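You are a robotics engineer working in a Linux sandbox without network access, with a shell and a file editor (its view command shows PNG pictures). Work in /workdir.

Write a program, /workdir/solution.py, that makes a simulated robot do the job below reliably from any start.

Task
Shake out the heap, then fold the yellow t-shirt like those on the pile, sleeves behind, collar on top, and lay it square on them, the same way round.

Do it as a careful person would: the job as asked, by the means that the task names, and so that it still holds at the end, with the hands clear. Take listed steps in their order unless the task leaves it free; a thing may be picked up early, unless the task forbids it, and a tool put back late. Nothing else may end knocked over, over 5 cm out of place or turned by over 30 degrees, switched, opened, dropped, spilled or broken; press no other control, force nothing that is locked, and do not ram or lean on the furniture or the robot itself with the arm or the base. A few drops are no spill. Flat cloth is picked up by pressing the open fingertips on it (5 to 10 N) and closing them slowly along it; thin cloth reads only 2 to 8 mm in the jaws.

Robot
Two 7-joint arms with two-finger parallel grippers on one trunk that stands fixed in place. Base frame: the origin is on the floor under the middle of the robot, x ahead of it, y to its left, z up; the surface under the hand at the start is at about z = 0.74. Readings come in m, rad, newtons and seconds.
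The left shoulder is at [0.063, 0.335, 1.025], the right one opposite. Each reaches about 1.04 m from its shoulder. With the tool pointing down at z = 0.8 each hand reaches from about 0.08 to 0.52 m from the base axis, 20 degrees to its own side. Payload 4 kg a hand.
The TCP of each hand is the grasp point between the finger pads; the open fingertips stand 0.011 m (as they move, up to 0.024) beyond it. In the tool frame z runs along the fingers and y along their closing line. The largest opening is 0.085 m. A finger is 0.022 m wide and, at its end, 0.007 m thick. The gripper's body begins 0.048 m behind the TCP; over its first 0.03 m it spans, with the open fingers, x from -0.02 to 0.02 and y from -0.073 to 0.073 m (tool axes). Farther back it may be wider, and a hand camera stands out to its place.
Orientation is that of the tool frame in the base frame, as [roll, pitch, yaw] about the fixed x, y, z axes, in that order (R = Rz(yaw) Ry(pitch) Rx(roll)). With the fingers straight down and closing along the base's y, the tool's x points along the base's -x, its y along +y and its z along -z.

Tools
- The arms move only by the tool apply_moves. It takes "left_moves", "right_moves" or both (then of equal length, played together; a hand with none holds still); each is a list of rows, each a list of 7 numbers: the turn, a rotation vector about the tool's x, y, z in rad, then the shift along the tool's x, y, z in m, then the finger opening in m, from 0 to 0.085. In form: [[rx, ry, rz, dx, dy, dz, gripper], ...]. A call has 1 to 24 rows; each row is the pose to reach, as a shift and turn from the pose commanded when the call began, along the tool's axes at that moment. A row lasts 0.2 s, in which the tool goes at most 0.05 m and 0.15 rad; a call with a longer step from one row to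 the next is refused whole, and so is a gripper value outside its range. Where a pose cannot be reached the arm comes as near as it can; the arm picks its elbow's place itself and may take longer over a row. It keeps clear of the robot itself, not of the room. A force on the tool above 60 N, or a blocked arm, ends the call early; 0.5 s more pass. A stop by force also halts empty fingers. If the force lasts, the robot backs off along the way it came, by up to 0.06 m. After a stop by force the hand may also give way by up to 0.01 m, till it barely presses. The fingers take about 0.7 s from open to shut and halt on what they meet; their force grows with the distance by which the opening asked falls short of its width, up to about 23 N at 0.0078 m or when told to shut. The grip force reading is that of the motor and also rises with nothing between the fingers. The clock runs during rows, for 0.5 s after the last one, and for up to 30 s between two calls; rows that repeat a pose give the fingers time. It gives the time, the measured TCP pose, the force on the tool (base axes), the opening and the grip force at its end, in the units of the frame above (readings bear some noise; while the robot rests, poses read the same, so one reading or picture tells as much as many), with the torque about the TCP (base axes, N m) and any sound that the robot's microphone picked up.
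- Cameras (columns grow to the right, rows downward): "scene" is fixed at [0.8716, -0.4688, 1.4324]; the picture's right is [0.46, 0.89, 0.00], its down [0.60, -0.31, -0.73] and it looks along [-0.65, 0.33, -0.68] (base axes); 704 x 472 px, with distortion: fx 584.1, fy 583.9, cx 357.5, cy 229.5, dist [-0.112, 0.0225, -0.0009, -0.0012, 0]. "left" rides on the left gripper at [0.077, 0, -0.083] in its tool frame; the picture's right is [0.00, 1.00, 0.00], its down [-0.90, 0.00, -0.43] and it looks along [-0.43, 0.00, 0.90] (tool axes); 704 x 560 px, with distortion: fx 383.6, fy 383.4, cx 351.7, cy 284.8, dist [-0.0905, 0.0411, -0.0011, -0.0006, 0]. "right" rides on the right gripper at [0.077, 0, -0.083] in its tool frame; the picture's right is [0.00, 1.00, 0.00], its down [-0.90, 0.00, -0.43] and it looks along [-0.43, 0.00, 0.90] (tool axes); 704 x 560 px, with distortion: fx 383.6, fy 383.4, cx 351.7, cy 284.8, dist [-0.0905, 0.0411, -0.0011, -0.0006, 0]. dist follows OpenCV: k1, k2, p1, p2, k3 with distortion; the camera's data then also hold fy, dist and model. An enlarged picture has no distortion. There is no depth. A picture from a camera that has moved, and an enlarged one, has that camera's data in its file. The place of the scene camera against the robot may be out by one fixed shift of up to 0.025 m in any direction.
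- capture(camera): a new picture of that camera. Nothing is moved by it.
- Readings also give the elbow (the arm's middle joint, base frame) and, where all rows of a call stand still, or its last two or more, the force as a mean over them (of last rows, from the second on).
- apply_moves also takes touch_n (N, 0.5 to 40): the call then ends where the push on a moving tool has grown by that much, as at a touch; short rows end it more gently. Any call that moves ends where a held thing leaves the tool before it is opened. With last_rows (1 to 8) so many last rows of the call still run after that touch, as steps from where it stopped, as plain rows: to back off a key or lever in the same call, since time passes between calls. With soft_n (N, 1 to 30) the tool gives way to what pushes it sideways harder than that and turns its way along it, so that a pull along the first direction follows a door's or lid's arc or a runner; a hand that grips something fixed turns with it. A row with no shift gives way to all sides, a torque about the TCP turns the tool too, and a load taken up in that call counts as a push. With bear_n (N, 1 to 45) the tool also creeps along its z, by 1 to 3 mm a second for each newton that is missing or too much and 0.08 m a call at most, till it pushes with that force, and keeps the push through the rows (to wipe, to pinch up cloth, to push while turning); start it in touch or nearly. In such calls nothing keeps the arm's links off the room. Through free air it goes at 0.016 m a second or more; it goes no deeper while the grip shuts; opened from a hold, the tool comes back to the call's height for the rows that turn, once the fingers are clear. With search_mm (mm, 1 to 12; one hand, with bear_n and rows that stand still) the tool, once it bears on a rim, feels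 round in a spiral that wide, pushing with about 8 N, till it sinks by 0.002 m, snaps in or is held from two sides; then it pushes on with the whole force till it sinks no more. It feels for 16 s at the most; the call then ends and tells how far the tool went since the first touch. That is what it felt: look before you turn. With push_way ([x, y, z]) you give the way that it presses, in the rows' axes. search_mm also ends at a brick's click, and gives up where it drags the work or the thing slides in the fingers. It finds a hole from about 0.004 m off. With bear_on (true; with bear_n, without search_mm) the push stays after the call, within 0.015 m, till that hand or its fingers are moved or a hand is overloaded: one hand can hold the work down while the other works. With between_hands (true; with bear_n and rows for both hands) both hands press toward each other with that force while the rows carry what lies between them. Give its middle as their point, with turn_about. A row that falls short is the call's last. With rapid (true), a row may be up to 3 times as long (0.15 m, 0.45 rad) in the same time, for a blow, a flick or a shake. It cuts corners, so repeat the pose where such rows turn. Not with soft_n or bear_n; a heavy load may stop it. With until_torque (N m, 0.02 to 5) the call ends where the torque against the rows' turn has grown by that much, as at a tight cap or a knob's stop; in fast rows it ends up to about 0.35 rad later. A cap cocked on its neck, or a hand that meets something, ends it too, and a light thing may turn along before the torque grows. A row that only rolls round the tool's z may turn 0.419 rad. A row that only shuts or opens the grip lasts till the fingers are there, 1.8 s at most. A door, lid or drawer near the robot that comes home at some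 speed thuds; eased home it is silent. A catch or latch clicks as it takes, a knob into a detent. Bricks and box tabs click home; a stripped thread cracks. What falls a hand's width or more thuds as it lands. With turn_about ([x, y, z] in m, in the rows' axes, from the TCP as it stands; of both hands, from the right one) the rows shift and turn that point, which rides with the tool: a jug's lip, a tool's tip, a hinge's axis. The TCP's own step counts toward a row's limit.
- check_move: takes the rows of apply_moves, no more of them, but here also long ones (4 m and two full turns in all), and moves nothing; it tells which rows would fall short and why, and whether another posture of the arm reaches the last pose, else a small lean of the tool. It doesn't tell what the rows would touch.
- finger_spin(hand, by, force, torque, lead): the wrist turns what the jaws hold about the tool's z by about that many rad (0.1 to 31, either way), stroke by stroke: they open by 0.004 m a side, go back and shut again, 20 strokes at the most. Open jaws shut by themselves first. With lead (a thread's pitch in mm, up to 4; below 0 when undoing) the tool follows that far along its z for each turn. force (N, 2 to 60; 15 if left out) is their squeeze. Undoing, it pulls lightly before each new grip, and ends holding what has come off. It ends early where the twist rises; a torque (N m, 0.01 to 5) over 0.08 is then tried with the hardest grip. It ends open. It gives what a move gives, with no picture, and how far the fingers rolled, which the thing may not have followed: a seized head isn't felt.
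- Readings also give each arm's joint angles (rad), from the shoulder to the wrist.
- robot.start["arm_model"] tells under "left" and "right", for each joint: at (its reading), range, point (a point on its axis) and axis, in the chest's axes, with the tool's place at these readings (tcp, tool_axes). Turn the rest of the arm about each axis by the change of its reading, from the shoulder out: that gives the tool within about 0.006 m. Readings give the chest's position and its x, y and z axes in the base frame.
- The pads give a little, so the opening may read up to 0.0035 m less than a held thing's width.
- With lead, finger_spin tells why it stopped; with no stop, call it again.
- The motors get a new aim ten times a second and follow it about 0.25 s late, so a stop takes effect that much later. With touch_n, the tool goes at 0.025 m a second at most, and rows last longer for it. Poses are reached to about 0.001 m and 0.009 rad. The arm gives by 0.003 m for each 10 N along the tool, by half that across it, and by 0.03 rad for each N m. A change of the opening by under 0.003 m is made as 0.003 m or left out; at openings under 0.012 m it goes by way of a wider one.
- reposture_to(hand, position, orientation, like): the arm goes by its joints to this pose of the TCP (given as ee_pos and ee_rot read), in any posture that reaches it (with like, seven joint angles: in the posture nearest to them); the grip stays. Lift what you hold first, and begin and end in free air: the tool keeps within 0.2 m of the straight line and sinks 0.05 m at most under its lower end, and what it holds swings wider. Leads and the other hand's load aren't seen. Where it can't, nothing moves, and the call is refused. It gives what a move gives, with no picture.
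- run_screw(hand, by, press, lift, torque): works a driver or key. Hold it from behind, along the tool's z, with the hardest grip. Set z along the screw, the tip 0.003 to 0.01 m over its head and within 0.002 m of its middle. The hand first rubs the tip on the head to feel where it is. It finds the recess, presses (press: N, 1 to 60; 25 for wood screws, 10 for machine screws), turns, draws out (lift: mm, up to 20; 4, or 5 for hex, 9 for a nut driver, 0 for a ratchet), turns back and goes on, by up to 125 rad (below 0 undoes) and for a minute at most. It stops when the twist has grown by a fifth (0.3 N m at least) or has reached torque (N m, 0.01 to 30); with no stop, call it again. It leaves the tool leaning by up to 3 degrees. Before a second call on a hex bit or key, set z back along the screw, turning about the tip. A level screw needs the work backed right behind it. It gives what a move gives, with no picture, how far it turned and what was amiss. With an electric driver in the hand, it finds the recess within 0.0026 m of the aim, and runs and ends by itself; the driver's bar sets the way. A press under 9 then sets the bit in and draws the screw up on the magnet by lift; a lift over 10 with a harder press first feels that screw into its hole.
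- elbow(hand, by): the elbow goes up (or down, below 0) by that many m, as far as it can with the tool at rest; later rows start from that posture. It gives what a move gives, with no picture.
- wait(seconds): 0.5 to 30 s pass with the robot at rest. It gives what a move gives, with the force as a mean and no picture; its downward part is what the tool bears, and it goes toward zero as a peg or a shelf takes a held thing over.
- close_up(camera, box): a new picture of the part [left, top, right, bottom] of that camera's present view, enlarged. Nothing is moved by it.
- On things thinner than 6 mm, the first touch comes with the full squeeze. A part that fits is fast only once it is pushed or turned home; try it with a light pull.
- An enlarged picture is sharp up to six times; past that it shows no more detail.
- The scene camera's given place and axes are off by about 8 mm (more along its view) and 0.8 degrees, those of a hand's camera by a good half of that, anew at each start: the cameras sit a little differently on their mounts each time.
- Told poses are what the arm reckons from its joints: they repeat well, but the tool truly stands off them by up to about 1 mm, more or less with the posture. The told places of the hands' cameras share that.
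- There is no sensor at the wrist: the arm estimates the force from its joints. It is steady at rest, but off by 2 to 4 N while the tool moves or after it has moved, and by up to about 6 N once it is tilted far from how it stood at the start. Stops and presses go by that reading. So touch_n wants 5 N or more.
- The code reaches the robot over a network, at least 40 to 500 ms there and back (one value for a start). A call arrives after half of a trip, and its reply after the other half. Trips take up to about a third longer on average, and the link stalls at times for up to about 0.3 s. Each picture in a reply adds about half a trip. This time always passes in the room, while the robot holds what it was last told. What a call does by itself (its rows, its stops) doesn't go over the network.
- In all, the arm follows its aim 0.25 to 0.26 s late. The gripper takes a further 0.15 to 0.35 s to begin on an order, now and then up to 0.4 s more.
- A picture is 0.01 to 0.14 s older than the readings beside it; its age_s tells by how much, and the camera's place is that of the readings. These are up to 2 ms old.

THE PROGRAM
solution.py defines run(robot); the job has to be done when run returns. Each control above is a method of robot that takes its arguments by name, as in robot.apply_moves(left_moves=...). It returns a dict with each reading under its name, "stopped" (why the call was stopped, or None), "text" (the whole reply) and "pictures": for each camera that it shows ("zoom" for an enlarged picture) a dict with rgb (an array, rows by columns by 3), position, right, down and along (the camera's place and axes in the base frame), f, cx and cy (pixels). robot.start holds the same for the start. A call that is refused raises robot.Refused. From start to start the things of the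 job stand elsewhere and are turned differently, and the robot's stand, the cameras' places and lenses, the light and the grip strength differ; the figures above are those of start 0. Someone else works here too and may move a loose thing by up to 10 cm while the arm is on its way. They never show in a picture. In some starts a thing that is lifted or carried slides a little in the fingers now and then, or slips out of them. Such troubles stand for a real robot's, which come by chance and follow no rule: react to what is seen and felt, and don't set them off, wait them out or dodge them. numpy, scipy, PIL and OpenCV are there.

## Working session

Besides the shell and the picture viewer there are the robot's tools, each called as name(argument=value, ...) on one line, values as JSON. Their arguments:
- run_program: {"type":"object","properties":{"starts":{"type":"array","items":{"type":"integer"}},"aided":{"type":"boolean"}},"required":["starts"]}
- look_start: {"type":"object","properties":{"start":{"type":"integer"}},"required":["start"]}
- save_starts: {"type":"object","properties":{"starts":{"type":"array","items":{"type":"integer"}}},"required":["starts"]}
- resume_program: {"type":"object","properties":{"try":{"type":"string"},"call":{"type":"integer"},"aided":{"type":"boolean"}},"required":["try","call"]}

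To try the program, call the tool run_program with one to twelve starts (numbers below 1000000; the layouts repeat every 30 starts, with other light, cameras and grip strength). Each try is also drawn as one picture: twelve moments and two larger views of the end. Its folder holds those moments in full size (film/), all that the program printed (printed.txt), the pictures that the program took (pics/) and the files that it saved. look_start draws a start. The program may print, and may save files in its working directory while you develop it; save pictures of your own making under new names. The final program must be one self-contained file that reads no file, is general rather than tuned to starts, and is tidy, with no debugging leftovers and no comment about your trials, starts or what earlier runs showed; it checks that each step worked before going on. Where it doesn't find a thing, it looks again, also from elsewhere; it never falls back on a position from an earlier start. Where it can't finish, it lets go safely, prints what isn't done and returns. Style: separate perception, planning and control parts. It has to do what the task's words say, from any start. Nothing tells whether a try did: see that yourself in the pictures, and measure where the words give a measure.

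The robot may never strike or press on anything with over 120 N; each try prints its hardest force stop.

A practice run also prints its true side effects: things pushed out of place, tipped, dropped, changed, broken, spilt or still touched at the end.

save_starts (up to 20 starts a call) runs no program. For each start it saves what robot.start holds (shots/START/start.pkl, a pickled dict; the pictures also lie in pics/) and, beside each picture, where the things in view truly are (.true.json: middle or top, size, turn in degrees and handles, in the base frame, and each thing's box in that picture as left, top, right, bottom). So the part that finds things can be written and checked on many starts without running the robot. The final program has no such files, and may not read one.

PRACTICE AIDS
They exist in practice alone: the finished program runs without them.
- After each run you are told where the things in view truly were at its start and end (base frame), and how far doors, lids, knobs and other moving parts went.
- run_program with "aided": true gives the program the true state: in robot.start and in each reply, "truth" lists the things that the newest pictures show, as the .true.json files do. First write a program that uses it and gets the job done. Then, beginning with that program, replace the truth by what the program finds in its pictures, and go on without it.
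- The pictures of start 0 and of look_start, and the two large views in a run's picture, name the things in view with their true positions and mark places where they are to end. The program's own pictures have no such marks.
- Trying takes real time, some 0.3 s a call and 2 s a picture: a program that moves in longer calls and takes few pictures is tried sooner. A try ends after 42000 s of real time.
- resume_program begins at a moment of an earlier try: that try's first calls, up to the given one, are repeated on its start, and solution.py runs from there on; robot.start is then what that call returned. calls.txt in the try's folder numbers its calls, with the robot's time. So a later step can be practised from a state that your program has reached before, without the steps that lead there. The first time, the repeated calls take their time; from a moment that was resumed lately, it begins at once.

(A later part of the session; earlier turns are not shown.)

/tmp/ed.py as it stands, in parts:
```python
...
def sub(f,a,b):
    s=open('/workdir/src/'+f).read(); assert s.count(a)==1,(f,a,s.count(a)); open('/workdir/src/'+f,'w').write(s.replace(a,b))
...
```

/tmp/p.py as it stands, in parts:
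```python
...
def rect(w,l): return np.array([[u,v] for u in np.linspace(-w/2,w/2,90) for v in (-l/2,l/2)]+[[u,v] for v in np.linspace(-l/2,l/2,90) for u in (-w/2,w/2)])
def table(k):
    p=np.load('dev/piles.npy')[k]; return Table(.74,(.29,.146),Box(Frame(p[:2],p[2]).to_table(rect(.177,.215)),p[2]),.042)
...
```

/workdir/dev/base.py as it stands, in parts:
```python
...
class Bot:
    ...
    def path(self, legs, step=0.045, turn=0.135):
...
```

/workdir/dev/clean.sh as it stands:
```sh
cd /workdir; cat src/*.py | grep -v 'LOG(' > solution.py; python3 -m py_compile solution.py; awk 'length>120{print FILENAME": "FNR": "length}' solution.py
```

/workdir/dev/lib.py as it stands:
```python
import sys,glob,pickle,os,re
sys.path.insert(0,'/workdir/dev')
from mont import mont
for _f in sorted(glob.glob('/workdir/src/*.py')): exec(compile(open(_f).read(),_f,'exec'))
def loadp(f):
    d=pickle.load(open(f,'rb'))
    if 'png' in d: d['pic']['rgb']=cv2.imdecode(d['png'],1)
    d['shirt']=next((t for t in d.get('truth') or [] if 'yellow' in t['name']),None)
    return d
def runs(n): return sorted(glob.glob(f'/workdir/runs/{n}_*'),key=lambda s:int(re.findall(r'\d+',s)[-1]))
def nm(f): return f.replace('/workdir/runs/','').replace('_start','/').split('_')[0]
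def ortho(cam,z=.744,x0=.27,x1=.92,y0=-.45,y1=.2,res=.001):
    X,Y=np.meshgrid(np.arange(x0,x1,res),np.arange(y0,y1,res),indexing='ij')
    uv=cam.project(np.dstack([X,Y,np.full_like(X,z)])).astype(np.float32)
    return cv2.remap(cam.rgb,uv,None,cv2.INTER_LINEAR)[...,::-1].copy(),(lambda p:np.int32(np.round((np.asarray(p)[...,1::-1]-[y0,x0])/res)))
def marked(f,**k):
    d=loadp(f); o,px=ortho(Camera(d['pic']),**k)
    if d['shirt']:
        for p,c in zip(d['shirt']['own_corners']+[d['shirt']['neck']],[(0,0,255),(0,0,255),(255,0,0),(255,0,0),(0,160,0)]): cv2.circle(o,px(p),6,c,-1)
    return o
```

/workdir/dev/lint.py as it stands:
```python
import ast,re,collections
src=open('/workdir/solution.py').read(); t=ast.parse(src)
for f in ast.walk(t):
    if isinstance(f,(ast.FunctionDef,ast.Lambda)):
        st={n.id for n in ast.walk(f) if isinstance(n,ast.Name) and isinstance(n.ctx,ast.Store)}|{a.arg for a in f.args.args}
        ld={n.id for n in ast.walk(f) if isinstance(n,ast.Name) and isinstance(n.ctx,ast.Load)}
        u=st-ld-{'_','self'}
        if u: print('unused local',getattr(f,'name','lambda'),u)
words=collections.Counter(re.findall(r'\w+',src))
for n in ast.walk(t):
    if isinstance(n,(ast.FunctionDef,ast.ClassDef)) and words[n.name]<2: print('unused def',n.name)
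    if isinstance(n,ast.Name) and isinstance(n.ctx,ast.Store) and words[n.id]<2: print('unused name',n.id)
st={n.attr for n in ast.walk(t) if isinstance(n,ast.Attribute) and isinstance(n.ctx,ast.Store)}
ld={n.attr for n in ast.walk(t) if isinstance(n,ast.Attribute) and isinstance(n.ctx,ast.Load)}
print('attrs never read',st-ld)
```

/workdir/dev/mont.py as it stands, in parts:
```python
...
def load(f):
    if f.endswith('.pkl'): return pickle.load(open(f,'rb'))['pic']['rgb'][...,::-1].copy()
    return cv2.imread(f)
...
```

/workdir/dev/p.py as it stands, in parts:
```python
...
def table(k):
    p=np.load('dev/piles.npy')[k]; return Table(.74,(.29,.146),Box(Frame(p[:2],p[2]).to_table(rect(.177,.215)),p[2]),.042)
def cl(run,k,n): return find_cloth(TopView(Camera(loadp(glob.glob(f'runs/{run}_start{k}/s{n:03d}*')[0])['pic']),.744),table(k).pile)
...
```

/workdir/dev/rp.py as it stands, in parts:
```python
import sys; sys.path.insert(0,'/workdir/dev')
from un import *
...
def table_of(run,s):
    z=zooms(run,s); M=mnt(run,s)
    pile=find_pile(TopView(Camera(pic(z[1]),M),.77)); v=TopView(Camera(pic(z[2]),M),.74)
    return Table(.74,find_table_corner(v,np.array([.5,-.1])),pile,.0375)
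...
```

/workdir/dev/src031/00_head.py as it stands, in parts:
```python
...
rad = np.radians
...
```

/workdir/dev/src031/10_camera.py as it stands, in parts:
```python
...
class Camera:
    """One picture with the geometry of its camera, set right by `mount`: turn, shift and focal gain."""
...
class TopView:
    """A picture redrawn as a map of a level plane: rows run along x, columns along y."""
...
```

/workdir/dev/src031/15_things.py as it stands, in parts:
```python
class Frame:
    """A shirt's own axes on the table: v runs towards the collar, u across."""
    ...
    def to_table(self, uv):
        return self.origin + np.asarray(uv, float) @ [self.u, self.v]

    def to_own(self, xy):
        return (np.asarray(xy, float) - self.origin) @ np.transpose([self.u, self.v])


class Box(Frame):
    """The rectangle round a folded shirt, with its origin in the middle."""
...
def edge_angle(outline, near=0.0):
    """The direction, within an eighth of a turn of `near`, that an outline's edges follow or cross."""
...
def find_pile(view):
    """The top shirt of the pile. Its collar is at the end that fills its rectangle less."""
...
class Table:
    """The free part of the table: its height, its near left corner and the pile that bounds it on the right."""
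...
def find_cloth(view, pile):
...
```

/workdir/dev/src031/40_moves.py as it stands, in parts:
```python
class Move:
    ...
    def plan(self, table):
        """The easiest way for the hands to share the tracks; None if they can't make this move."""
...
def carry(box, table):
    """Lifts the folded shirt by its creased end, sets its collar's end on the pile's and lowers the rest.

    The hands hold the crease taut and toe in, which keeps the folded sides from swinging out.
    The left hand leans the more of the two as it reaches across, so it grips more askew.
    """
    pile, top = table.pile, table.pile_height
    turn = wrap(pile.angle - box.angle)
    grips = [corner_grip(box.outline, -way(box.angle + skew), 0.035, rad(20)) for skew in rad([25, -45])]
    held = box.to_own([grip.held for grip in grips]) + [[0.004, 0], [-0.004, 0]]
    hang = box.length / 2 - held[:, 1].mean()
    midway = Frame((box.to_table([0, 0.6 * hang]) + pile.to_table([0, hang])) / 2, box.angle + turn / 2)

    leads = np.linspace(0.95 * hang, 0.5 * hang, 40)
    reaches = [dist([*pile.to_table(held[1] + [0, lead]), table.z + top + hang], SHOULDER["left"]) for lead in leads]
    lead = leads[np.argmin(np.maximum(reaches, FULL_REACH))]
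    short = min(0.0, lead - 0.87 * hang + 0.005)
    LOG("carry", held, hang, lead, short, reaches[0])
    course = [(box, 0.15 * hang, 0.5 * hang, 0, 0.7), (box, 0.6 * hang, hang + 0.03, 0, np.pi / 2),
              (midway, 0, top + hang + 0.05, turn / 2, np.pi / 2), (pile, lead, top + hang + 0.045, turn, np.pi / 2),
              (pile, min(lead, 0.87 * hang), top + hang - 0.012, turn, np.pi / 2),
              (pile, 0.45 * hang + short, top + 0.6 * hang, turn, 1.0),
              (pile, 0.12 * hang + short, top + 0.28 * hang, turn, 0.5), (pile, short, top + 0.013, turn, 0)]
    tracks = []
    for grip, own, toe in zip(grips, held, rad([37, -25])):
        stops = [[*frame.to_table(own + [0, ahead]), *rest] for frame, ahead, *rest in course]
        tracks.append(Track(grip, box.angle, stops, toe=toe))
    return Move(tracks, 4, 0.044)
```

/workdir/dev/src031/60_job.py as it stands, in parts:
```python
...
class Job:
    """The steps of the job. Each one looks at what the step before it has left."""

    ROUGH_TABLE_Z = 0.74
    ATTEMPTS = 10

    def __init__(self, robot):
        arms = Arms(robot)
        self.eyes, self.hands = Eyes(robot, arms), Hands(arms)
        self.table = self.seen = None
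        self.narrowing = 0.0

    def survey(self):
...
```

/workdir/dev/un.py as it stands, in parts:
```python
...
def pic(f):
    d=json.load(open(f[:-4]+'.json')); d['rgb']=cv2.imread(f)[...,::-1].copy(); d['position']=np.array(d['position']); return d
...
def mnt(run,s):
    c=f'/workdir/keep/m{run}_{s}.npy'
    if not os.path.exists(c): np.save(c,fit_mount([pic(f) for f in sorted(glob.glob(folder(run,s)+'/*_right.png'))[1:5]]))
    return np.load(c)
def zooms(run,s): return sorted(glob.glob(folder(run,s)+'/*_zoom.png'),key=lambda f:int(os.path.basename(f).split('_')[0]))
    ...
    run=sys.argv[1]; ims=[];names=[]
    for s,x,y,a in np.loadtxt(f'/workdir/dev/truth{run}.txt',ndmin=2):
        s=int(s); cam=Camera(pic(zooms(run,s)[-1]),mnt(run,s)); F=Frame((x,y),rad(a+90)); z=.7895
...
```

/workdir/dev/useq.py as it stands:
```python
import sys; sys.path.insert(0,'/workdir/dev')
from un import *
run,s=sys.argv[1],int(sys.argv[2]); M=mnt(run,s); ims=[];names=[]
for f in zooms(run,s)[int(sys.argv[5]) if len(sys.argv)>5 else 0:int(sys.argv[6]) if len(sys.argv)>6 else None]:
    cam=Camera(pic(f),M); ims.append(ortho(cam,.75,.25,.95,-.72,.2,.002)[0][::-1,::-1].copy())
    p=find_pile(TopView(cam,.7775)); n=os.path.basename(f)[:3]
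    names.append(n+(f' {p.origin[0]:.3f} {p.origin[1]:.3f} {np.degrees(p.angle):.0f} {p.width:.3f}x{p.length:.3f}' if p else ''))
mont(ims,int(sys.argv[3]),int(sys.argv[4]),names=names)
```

View /workdir/pics/m.png

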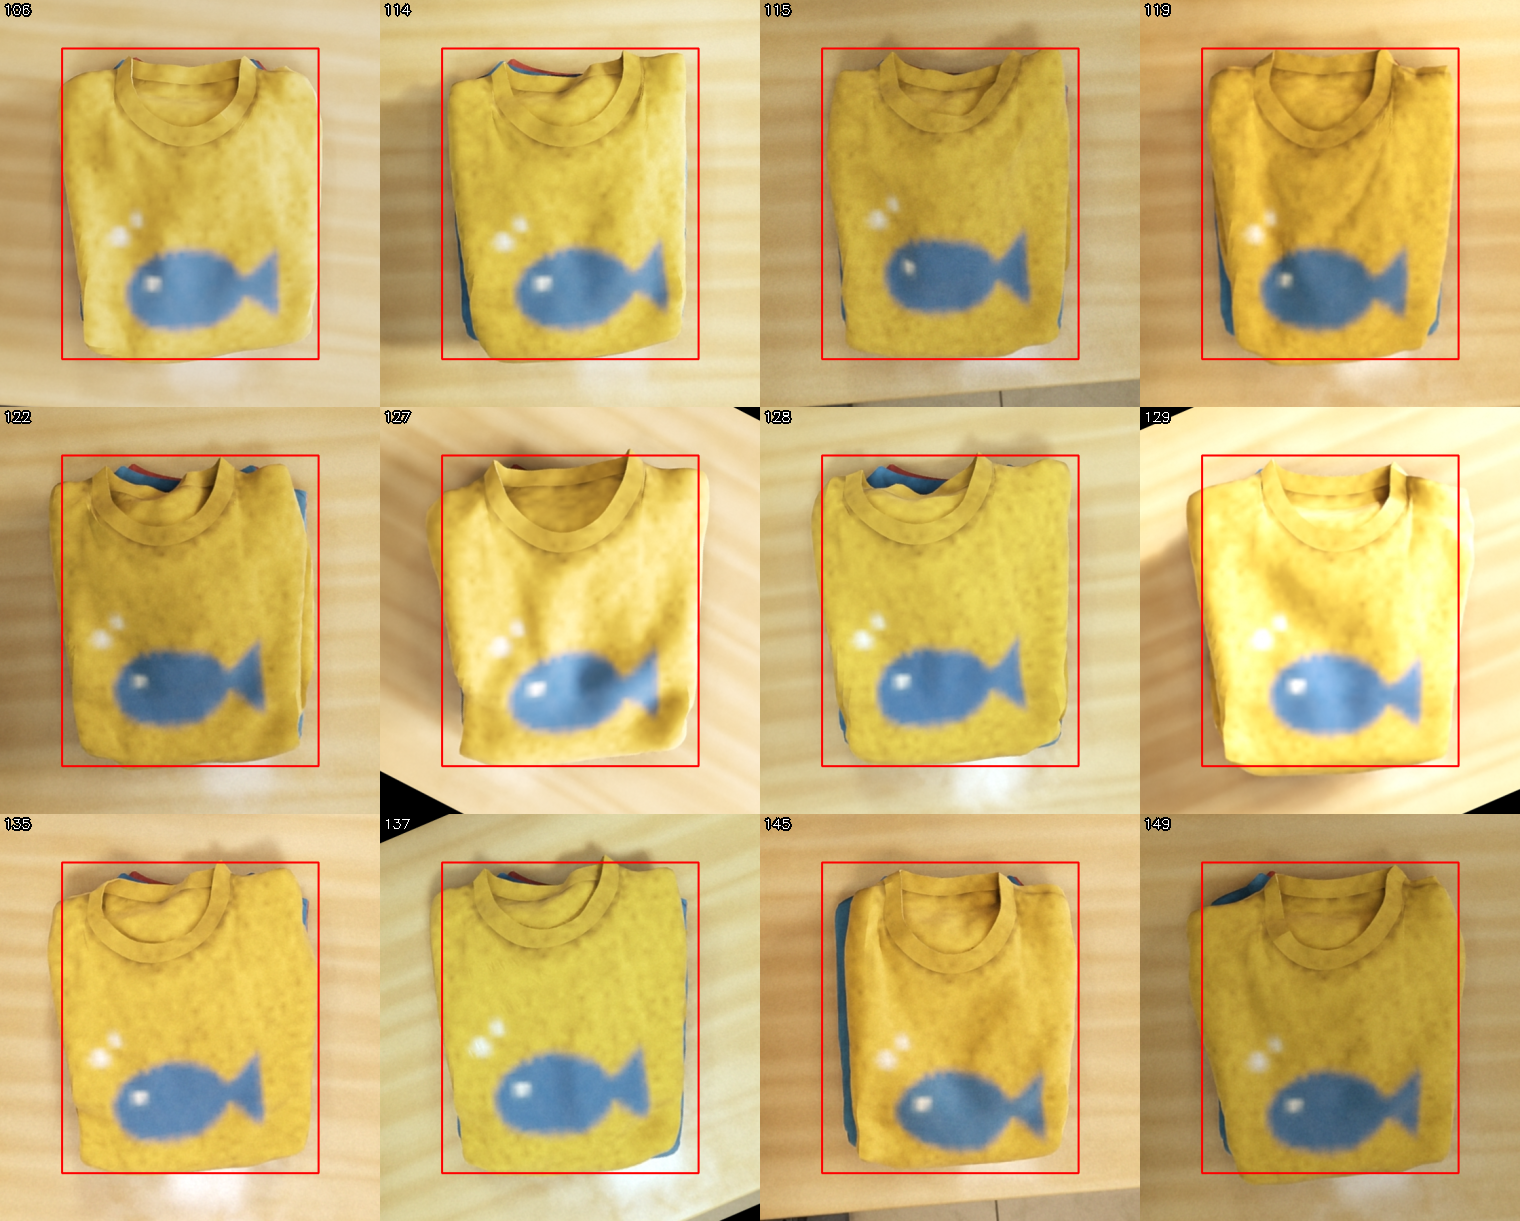

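```bash
cd /workdir && python3 dev/useq.py 031 149 8 245 3; cp pics/m.png pics/m1.png; python3 dev/useq.py 031 119 8 245 3; cp pics/m.png pics/m2.png;  python3 dev/useq.py 031 114 8 245 3
```

```text
(no output)
```

View /workdir/pics/m1.png

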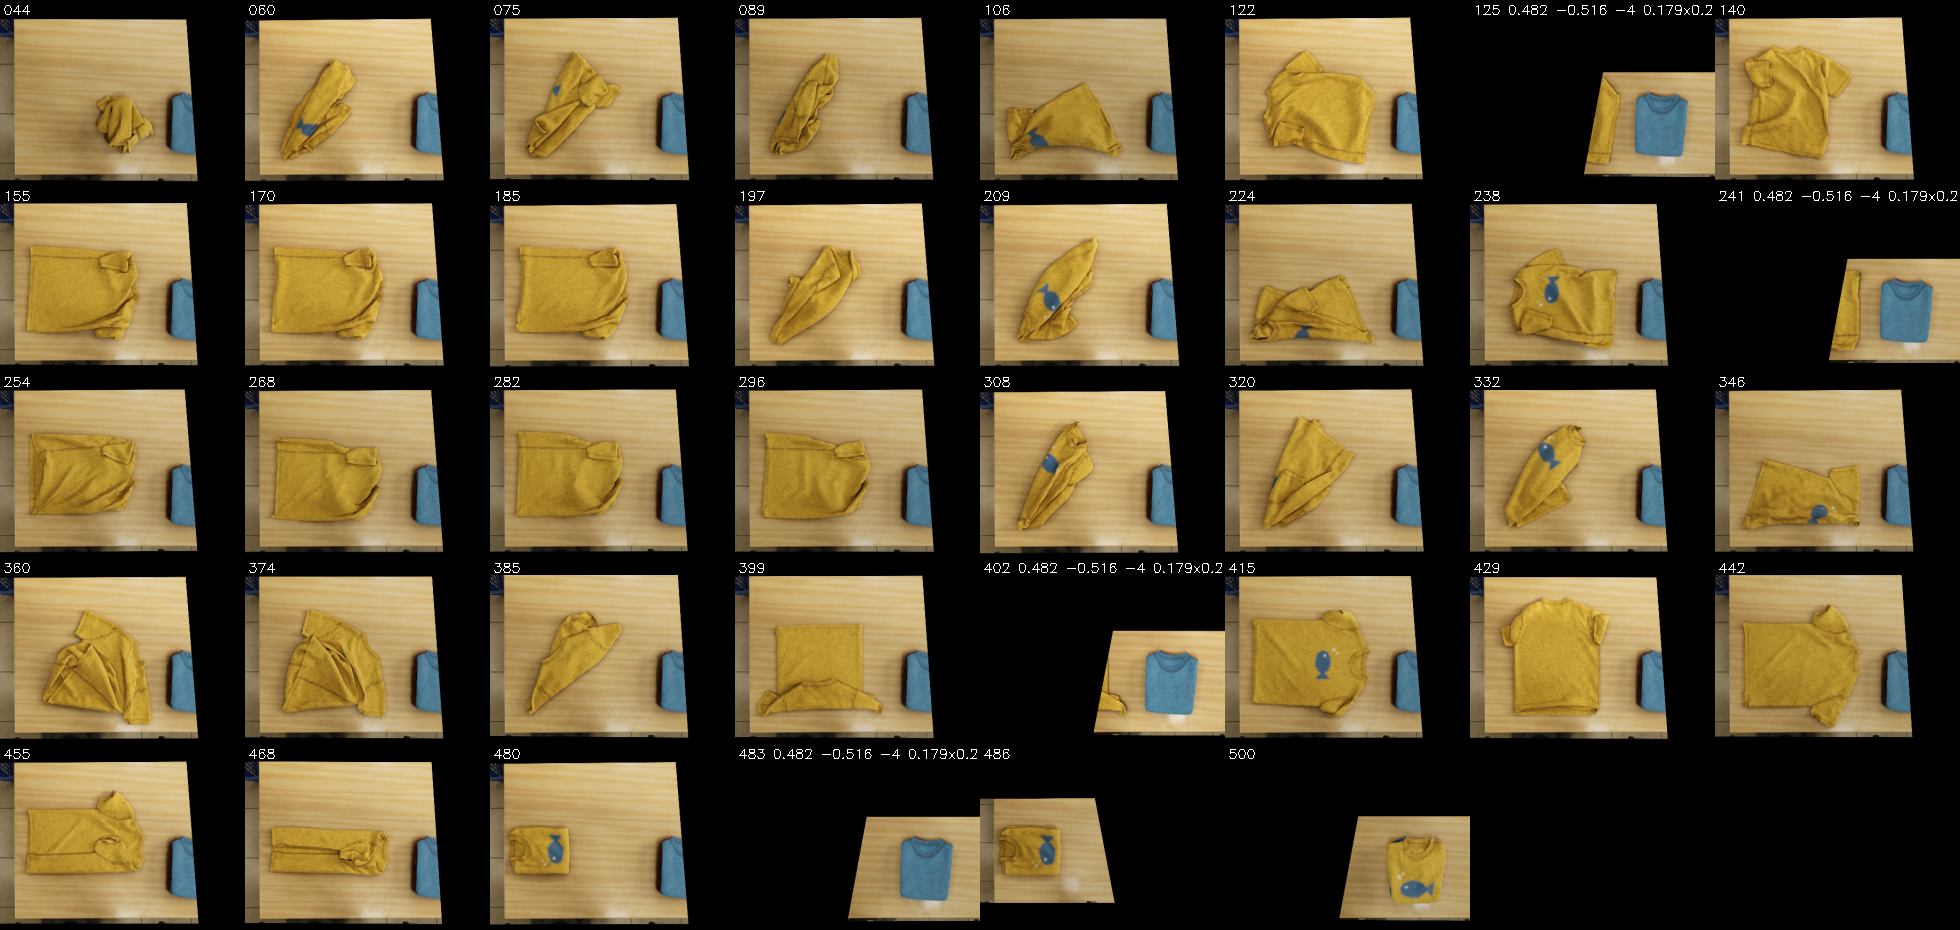

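View /workdir/pics/m2.png

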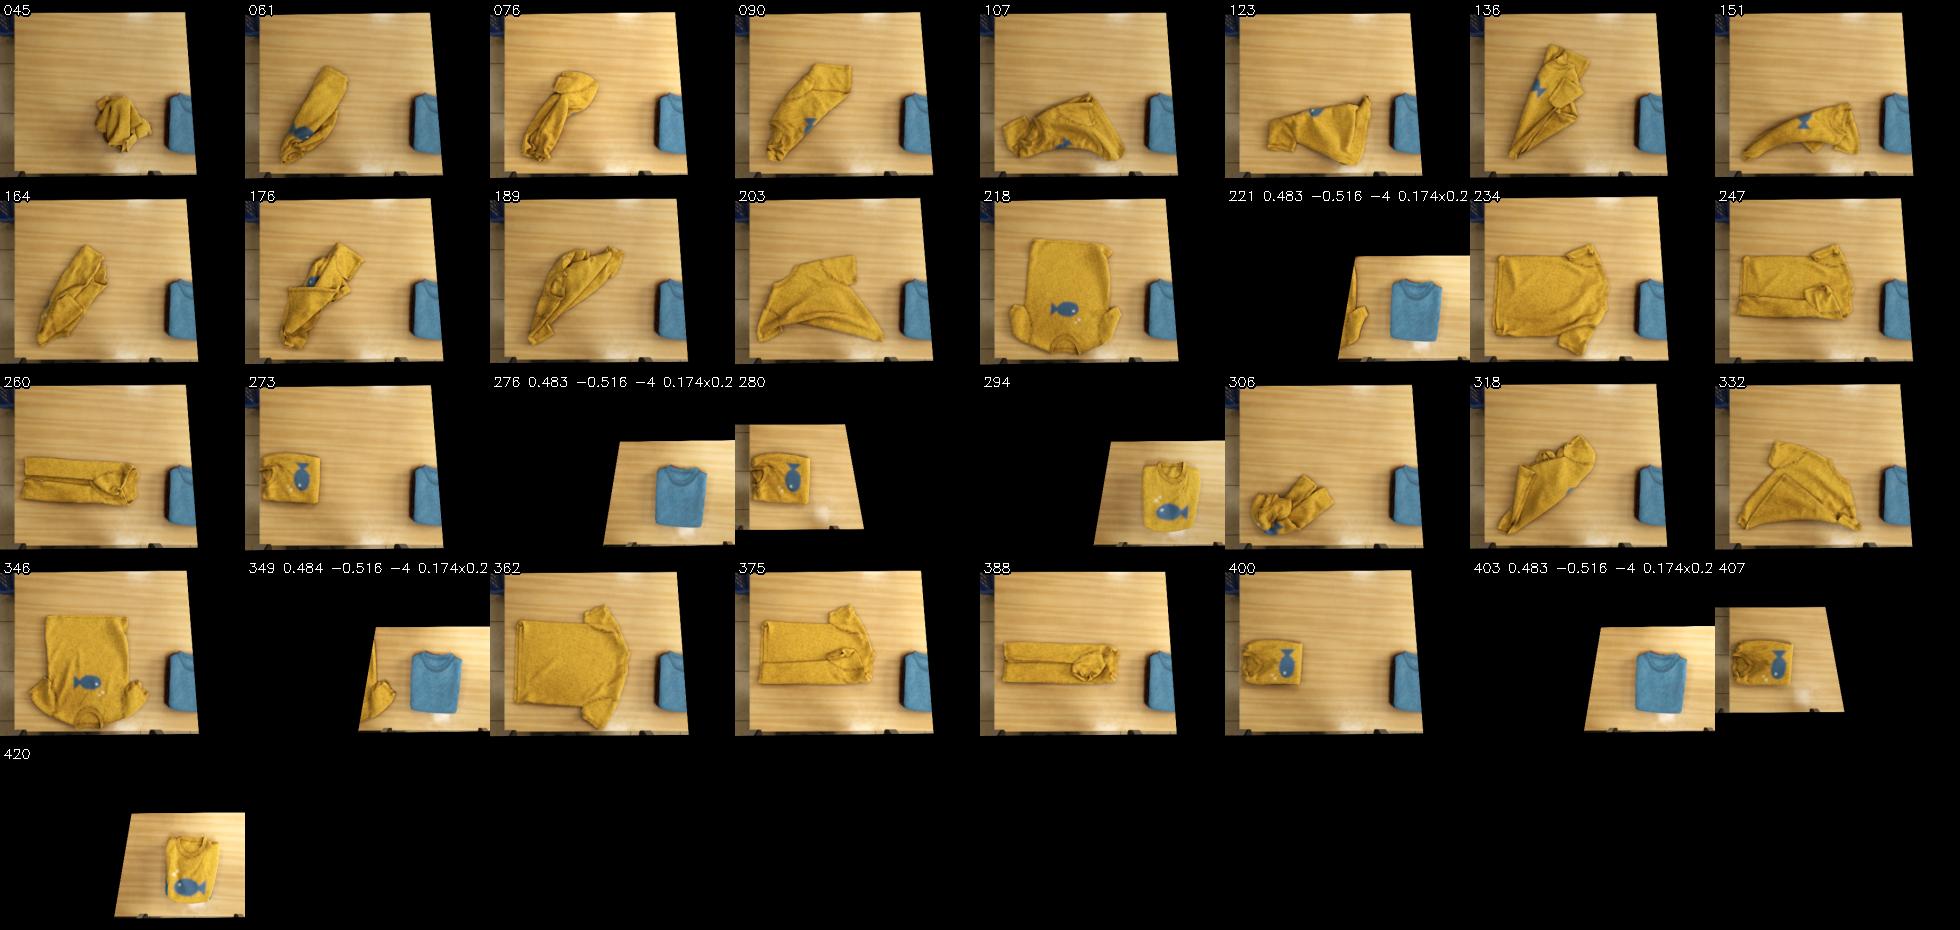

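View /workdir/pics/m.png

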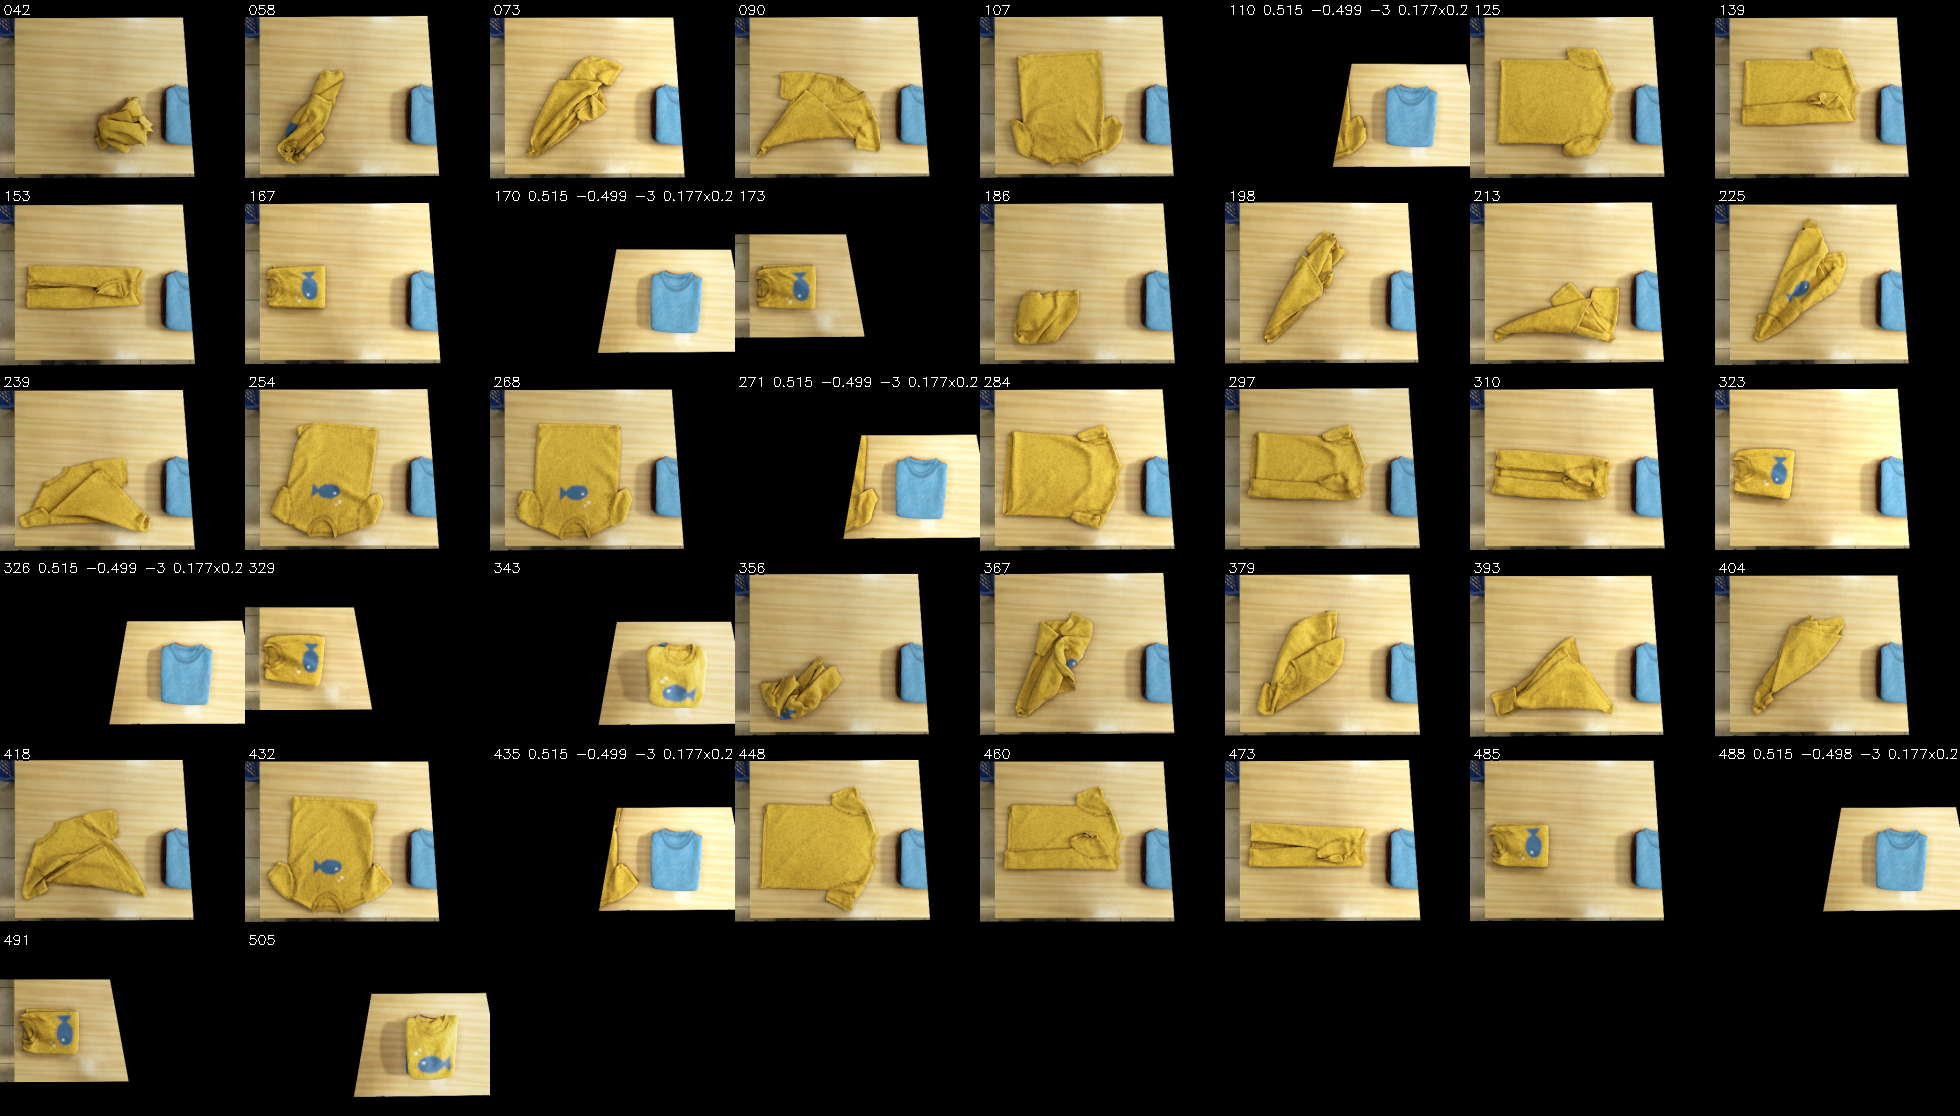

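```bash
cd /workdir && cat > dev/sk.py <<'EOF'
import sys; sys.path.insert(0,'/workdir/dev')
from rp import *
def prof(ol,F):
    u,w=F.to_own(ol).T
    lr=lambda a:(u[abs(w-a)<.004].min(),u[abs(w-a)<.004].max())
    return 1e3*np.array([*lr(-.08),*lr(0),*lr(.07),w[abs(u+.05)<.004].min(),w[abs(u-.05)<.004].min(),w[abs(u+.07)<.004].max(),w[abs(u-.07)<.004].max(),np.degrees(edge_angle(ol,F.angle)-F.angle)/1e3])
A=[];P=[]
print('            L/R@-80    L/R@0    L/R@70   backL/R  shoulderL/R turn')
for run in sys.argv[1:]:
  for s,x,y,a in np.loadtxt(f'/workdir/dev/truth{run}.txt',ndmin=2):
    s=int(s); z=zooms(run,s); M=mnt(run,s); F=Frame((x,y),rad(a+90))
    pile=find_pile(TopView(Camera(pic(z[-3]),M),.7775)); c=find_cloth(TopView(Camera(pic(z[-1]),M),.7895),pile)
    A.append(prof(c.outline,F)); P.append(prof(pile.outline,F)); print(f'{s:4d} {a+90:4.0f}',*[f'{t:4.0f}' for t in A[-1]])
for n,v in (('mean',np.mean(A,0)),('sd',np.std(A,0)),('pile',np.mean(P,0))): print(f'{n:9s}',*[f'{t:4.0f}' for t in v[:-1]],round(v[-1],1))
EOF
python3 dev/sk.py 030 031
```

```text
            L/R@-80    L/R@0    L/R@70   backL/R  shoulderL/R turn
  20    5  -83   83  -88   93  -93   92 -109 -107  109  111    2
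  21   24  -79   79  -92   85  -98   87 -118 -110   96  106    4
  22   20  -81   79  -87   85  -93   90 -112 -106  104  111    2
  23  -27  -76   81  -88   81  -98   84 -112 -106   93  113    4
  24   -4  -80   89  -93   89  -95   88 -115 -103   99  107    5
  25    5  -78   90  -86   98  -94   97 -113 -110   98  105    4
  26   19  -75   85  -94   94 -103   92 -116 -114   93  101    4
  27   -6  -85   89  -97   95 -101   83 -119 -114  107  104    5
  28   14  -85   84  -97   94 -101   95 -120 -110   91   99    4
  29    0  -79   81  -89   85  -95   90 -111 -106  102  101    2
 106    4  -79   89  -90   95  -96   95 -115 -107   97  100    4
 114   -4  -74   83  -85   83  -90   83 -115 -106   92  109    4
 115   -5  -78   82  -87   87  -88   84 -111 -107   98  114    2
 119   -5  -73   77  -84   87  -90   90 -116 -109  101  100    3
 122   -6  -84   81  -97   91 -104   82 -115 -108  103  107    6
 127   28  -78   86  -94   86 -106   76 -114 -105   97  104    7
 128   -9  -78   83  -94   86 -101   85 -113 -105  102  112    5
 129  -23  -85   87  -95   94 -105   85 -121 -114   95   98    5
 135    2  -81   88  -98   93 -102   83 -114 -107   96  110    7
 137  -23  -80   80  -96   84 -102   83 -115 -106  105  110    5
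 145   -5  -71   84  -76   90  -74   89 -108 -104   92   97    0
 149   -5  -77   89  -99   95 -105   94 -122 -112   84  103    7
mean       -79   84  -91   90  -97   87 -115 -108   98  105 4.2
sd           4    4    6    5    7    5    4    3    6    5 1.7
pile       -83   84  -87   86  -90   86 -106 -106   95   94 0.8
```

```bash
cd /workdir && cat > /tmp/e.py <<'EOF'
import sys; sys.path.insert(0,'/workdir/dev')
from ed import *
sub('40_moves.py','''    The left hand leans the more of the two as it reaches across, so it grips more askew.
    """
    pile, top = table.pile, table.pile_height
''','''    The left hand leans the more of the two as it reaches across, so it grips more askew.
    Held so, the shirt lands turned a little anticlockwise, which the aim makes up for.
    """
    pile, top = Frame(table.pile.origin, table.pile.angle - rad(3)), table.pile_height
''')
sub('40_moves.py','lead - 0.87 * hang + 0.005','lead - 0.87 * hang + 0.013')
sub('60_job.py','ATTEMPTS = 10','ATTEMPTS = 15')
EOF
python3 /tmp/e.py; cat > /tmp/c.py <<'EOF'
import sys; sys.path.insert(0,'/workdir/dev')
from rp import *
from p import rect
import lib
got=[]; lib.LOG=lambda *a:got.append(a)
P=list(np.load('dev/piles.npy'))+[(x,y,rad(a+90)) for s,x,y,a in np.loadtxt('dev/truth030.txt')]
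for s in (127,128,129,137,145,149):
  T=table_of('031',s); c=find_cloth(TopView(Camera(pic(zooms('031',s)[-2]),mnt('031',s)),.752),T.pile); Bx=Box(c.outline,edge_angle(c.outline,rad(88))); print(s,Bx.size.round(3),end=': ')
  for i in (7,8,9,17,19,23):
    x,y,a=P[i]; a+=rad(.8); got.clear()
    T=Table(.74,(.29,.149),Box(Frame([x,y],a).to_table(rect(.177,.215)),a),.0375); Pl=carry(Bx,T).plan(T)
    print(f'L{i} lead {got[0][3]:.3f} short {got[0][4]*1e3:.0f} fault {Pl and round(Pl.fault,3)}',end=' | ')
  print()
EOF
time python3 /tmp/c.py
```

```text
127 [0.178 0.219]: L7 lead 0.175 short 0 fault 0.04 | L8 lead 0.156 short 0 fault 0.113 | L9 lead 0.146 short -2 fault 0.113 | L17 lead 0.148 short 0 fault 0.107 | L19 lead 0.175 short 0 fault 0.042 | L23 lead 0.175 short 0 fault 0.018 | 
128 [0.178 0.229]: L7 lead 0.185 short 0 fault 0.035 | L8 lead 0.160 short 0 fault 0.107 | L9 lead 0.149 short -7 fault 0.108 | L17 lead 0.151 short -5 fault 0.102 | L19 lead 0.185 short 0 fault 0.075 | L23 lead 0.185 short 0 fault 0.048 | 
129 [0.182 0.227]: L7 lead 0.188 short 0 fault 0.031 | L8 lead 0.169 short 0 fault 0.11 | L9 lead 0.158 short -1 fault 0.115 | L17 lead 0.160 short 0 fault 0.109 | L19 lead 0.188 short 0 fault 0.043 | L23 lead 0.188 short 0 fault 0.022 | 
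137 [0.177 0.225]: L7 lead 0.182 short 0 fault 0.028 | L8 lead 0.166 short 0 fault 0.112 | L9 lead 0.153 short -0 fault 0.106 | L17 lead 0.157 short 0 fault 0.114 | L19 lead 0.182 short 0 fault 0.031 | L23 lead 0.182 short 0 fault 0.018 | 
145 [0.16  0.218]: L7 lead 0.177 short 0 fault 0.054 | L8 lead 0.156 short 0 fault 0.109 | L9 lead 0.147 short -2 fault 0.111 | L17 lead 0.149 short -0 fault 0.107 | L19 lead 0.177 short 0 fault 0.048 | L23 lead 0.177 short 0 fault 0.014 | 
149 [0.186 0.228]: L7 lead 0.185 short 0 fault 0.026 | L8 lead 0.169 short 0 fault 0.114 | L9 lead 0.155 short -1 fault 0.11 | L17 lead 0.158 short 0 fault 0.103 | L19 lead 0.185 short 0 fault 0.033 | L23 lead 0.185 short 0 fault 0.016 | 
real	1m12.082s
user	2m21.043s
sys	0m0.254s
```

```bash
cd /workdir && sh dev/clean.sh && python3 dev/lint.py && diff dev/solution_031.py solution.py; timeout 500 python3 dev/fake.py | head -1
```

```text
attrs never read set()
714a715
>     Held so, the shirt lands turned a little anticlockwise, which the aim makes up for.
716c717
<     pile, top = table.pile, table.pile_height
---
>     pile, top = Frame(table.pile.origin, table.pile.angle - rad(3)), table.pile_height
726c727
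<     short = min(0.0, lead - 0.87 * hang + 0.005)
---
>     short = min(0.0, lead - 0.87 * hang + 0.013)
1011c1012
<     ATTEMPTS = 10
---
>     ATTEMPTS = 15
Setback: the shirt does not lie square on the pile.
```

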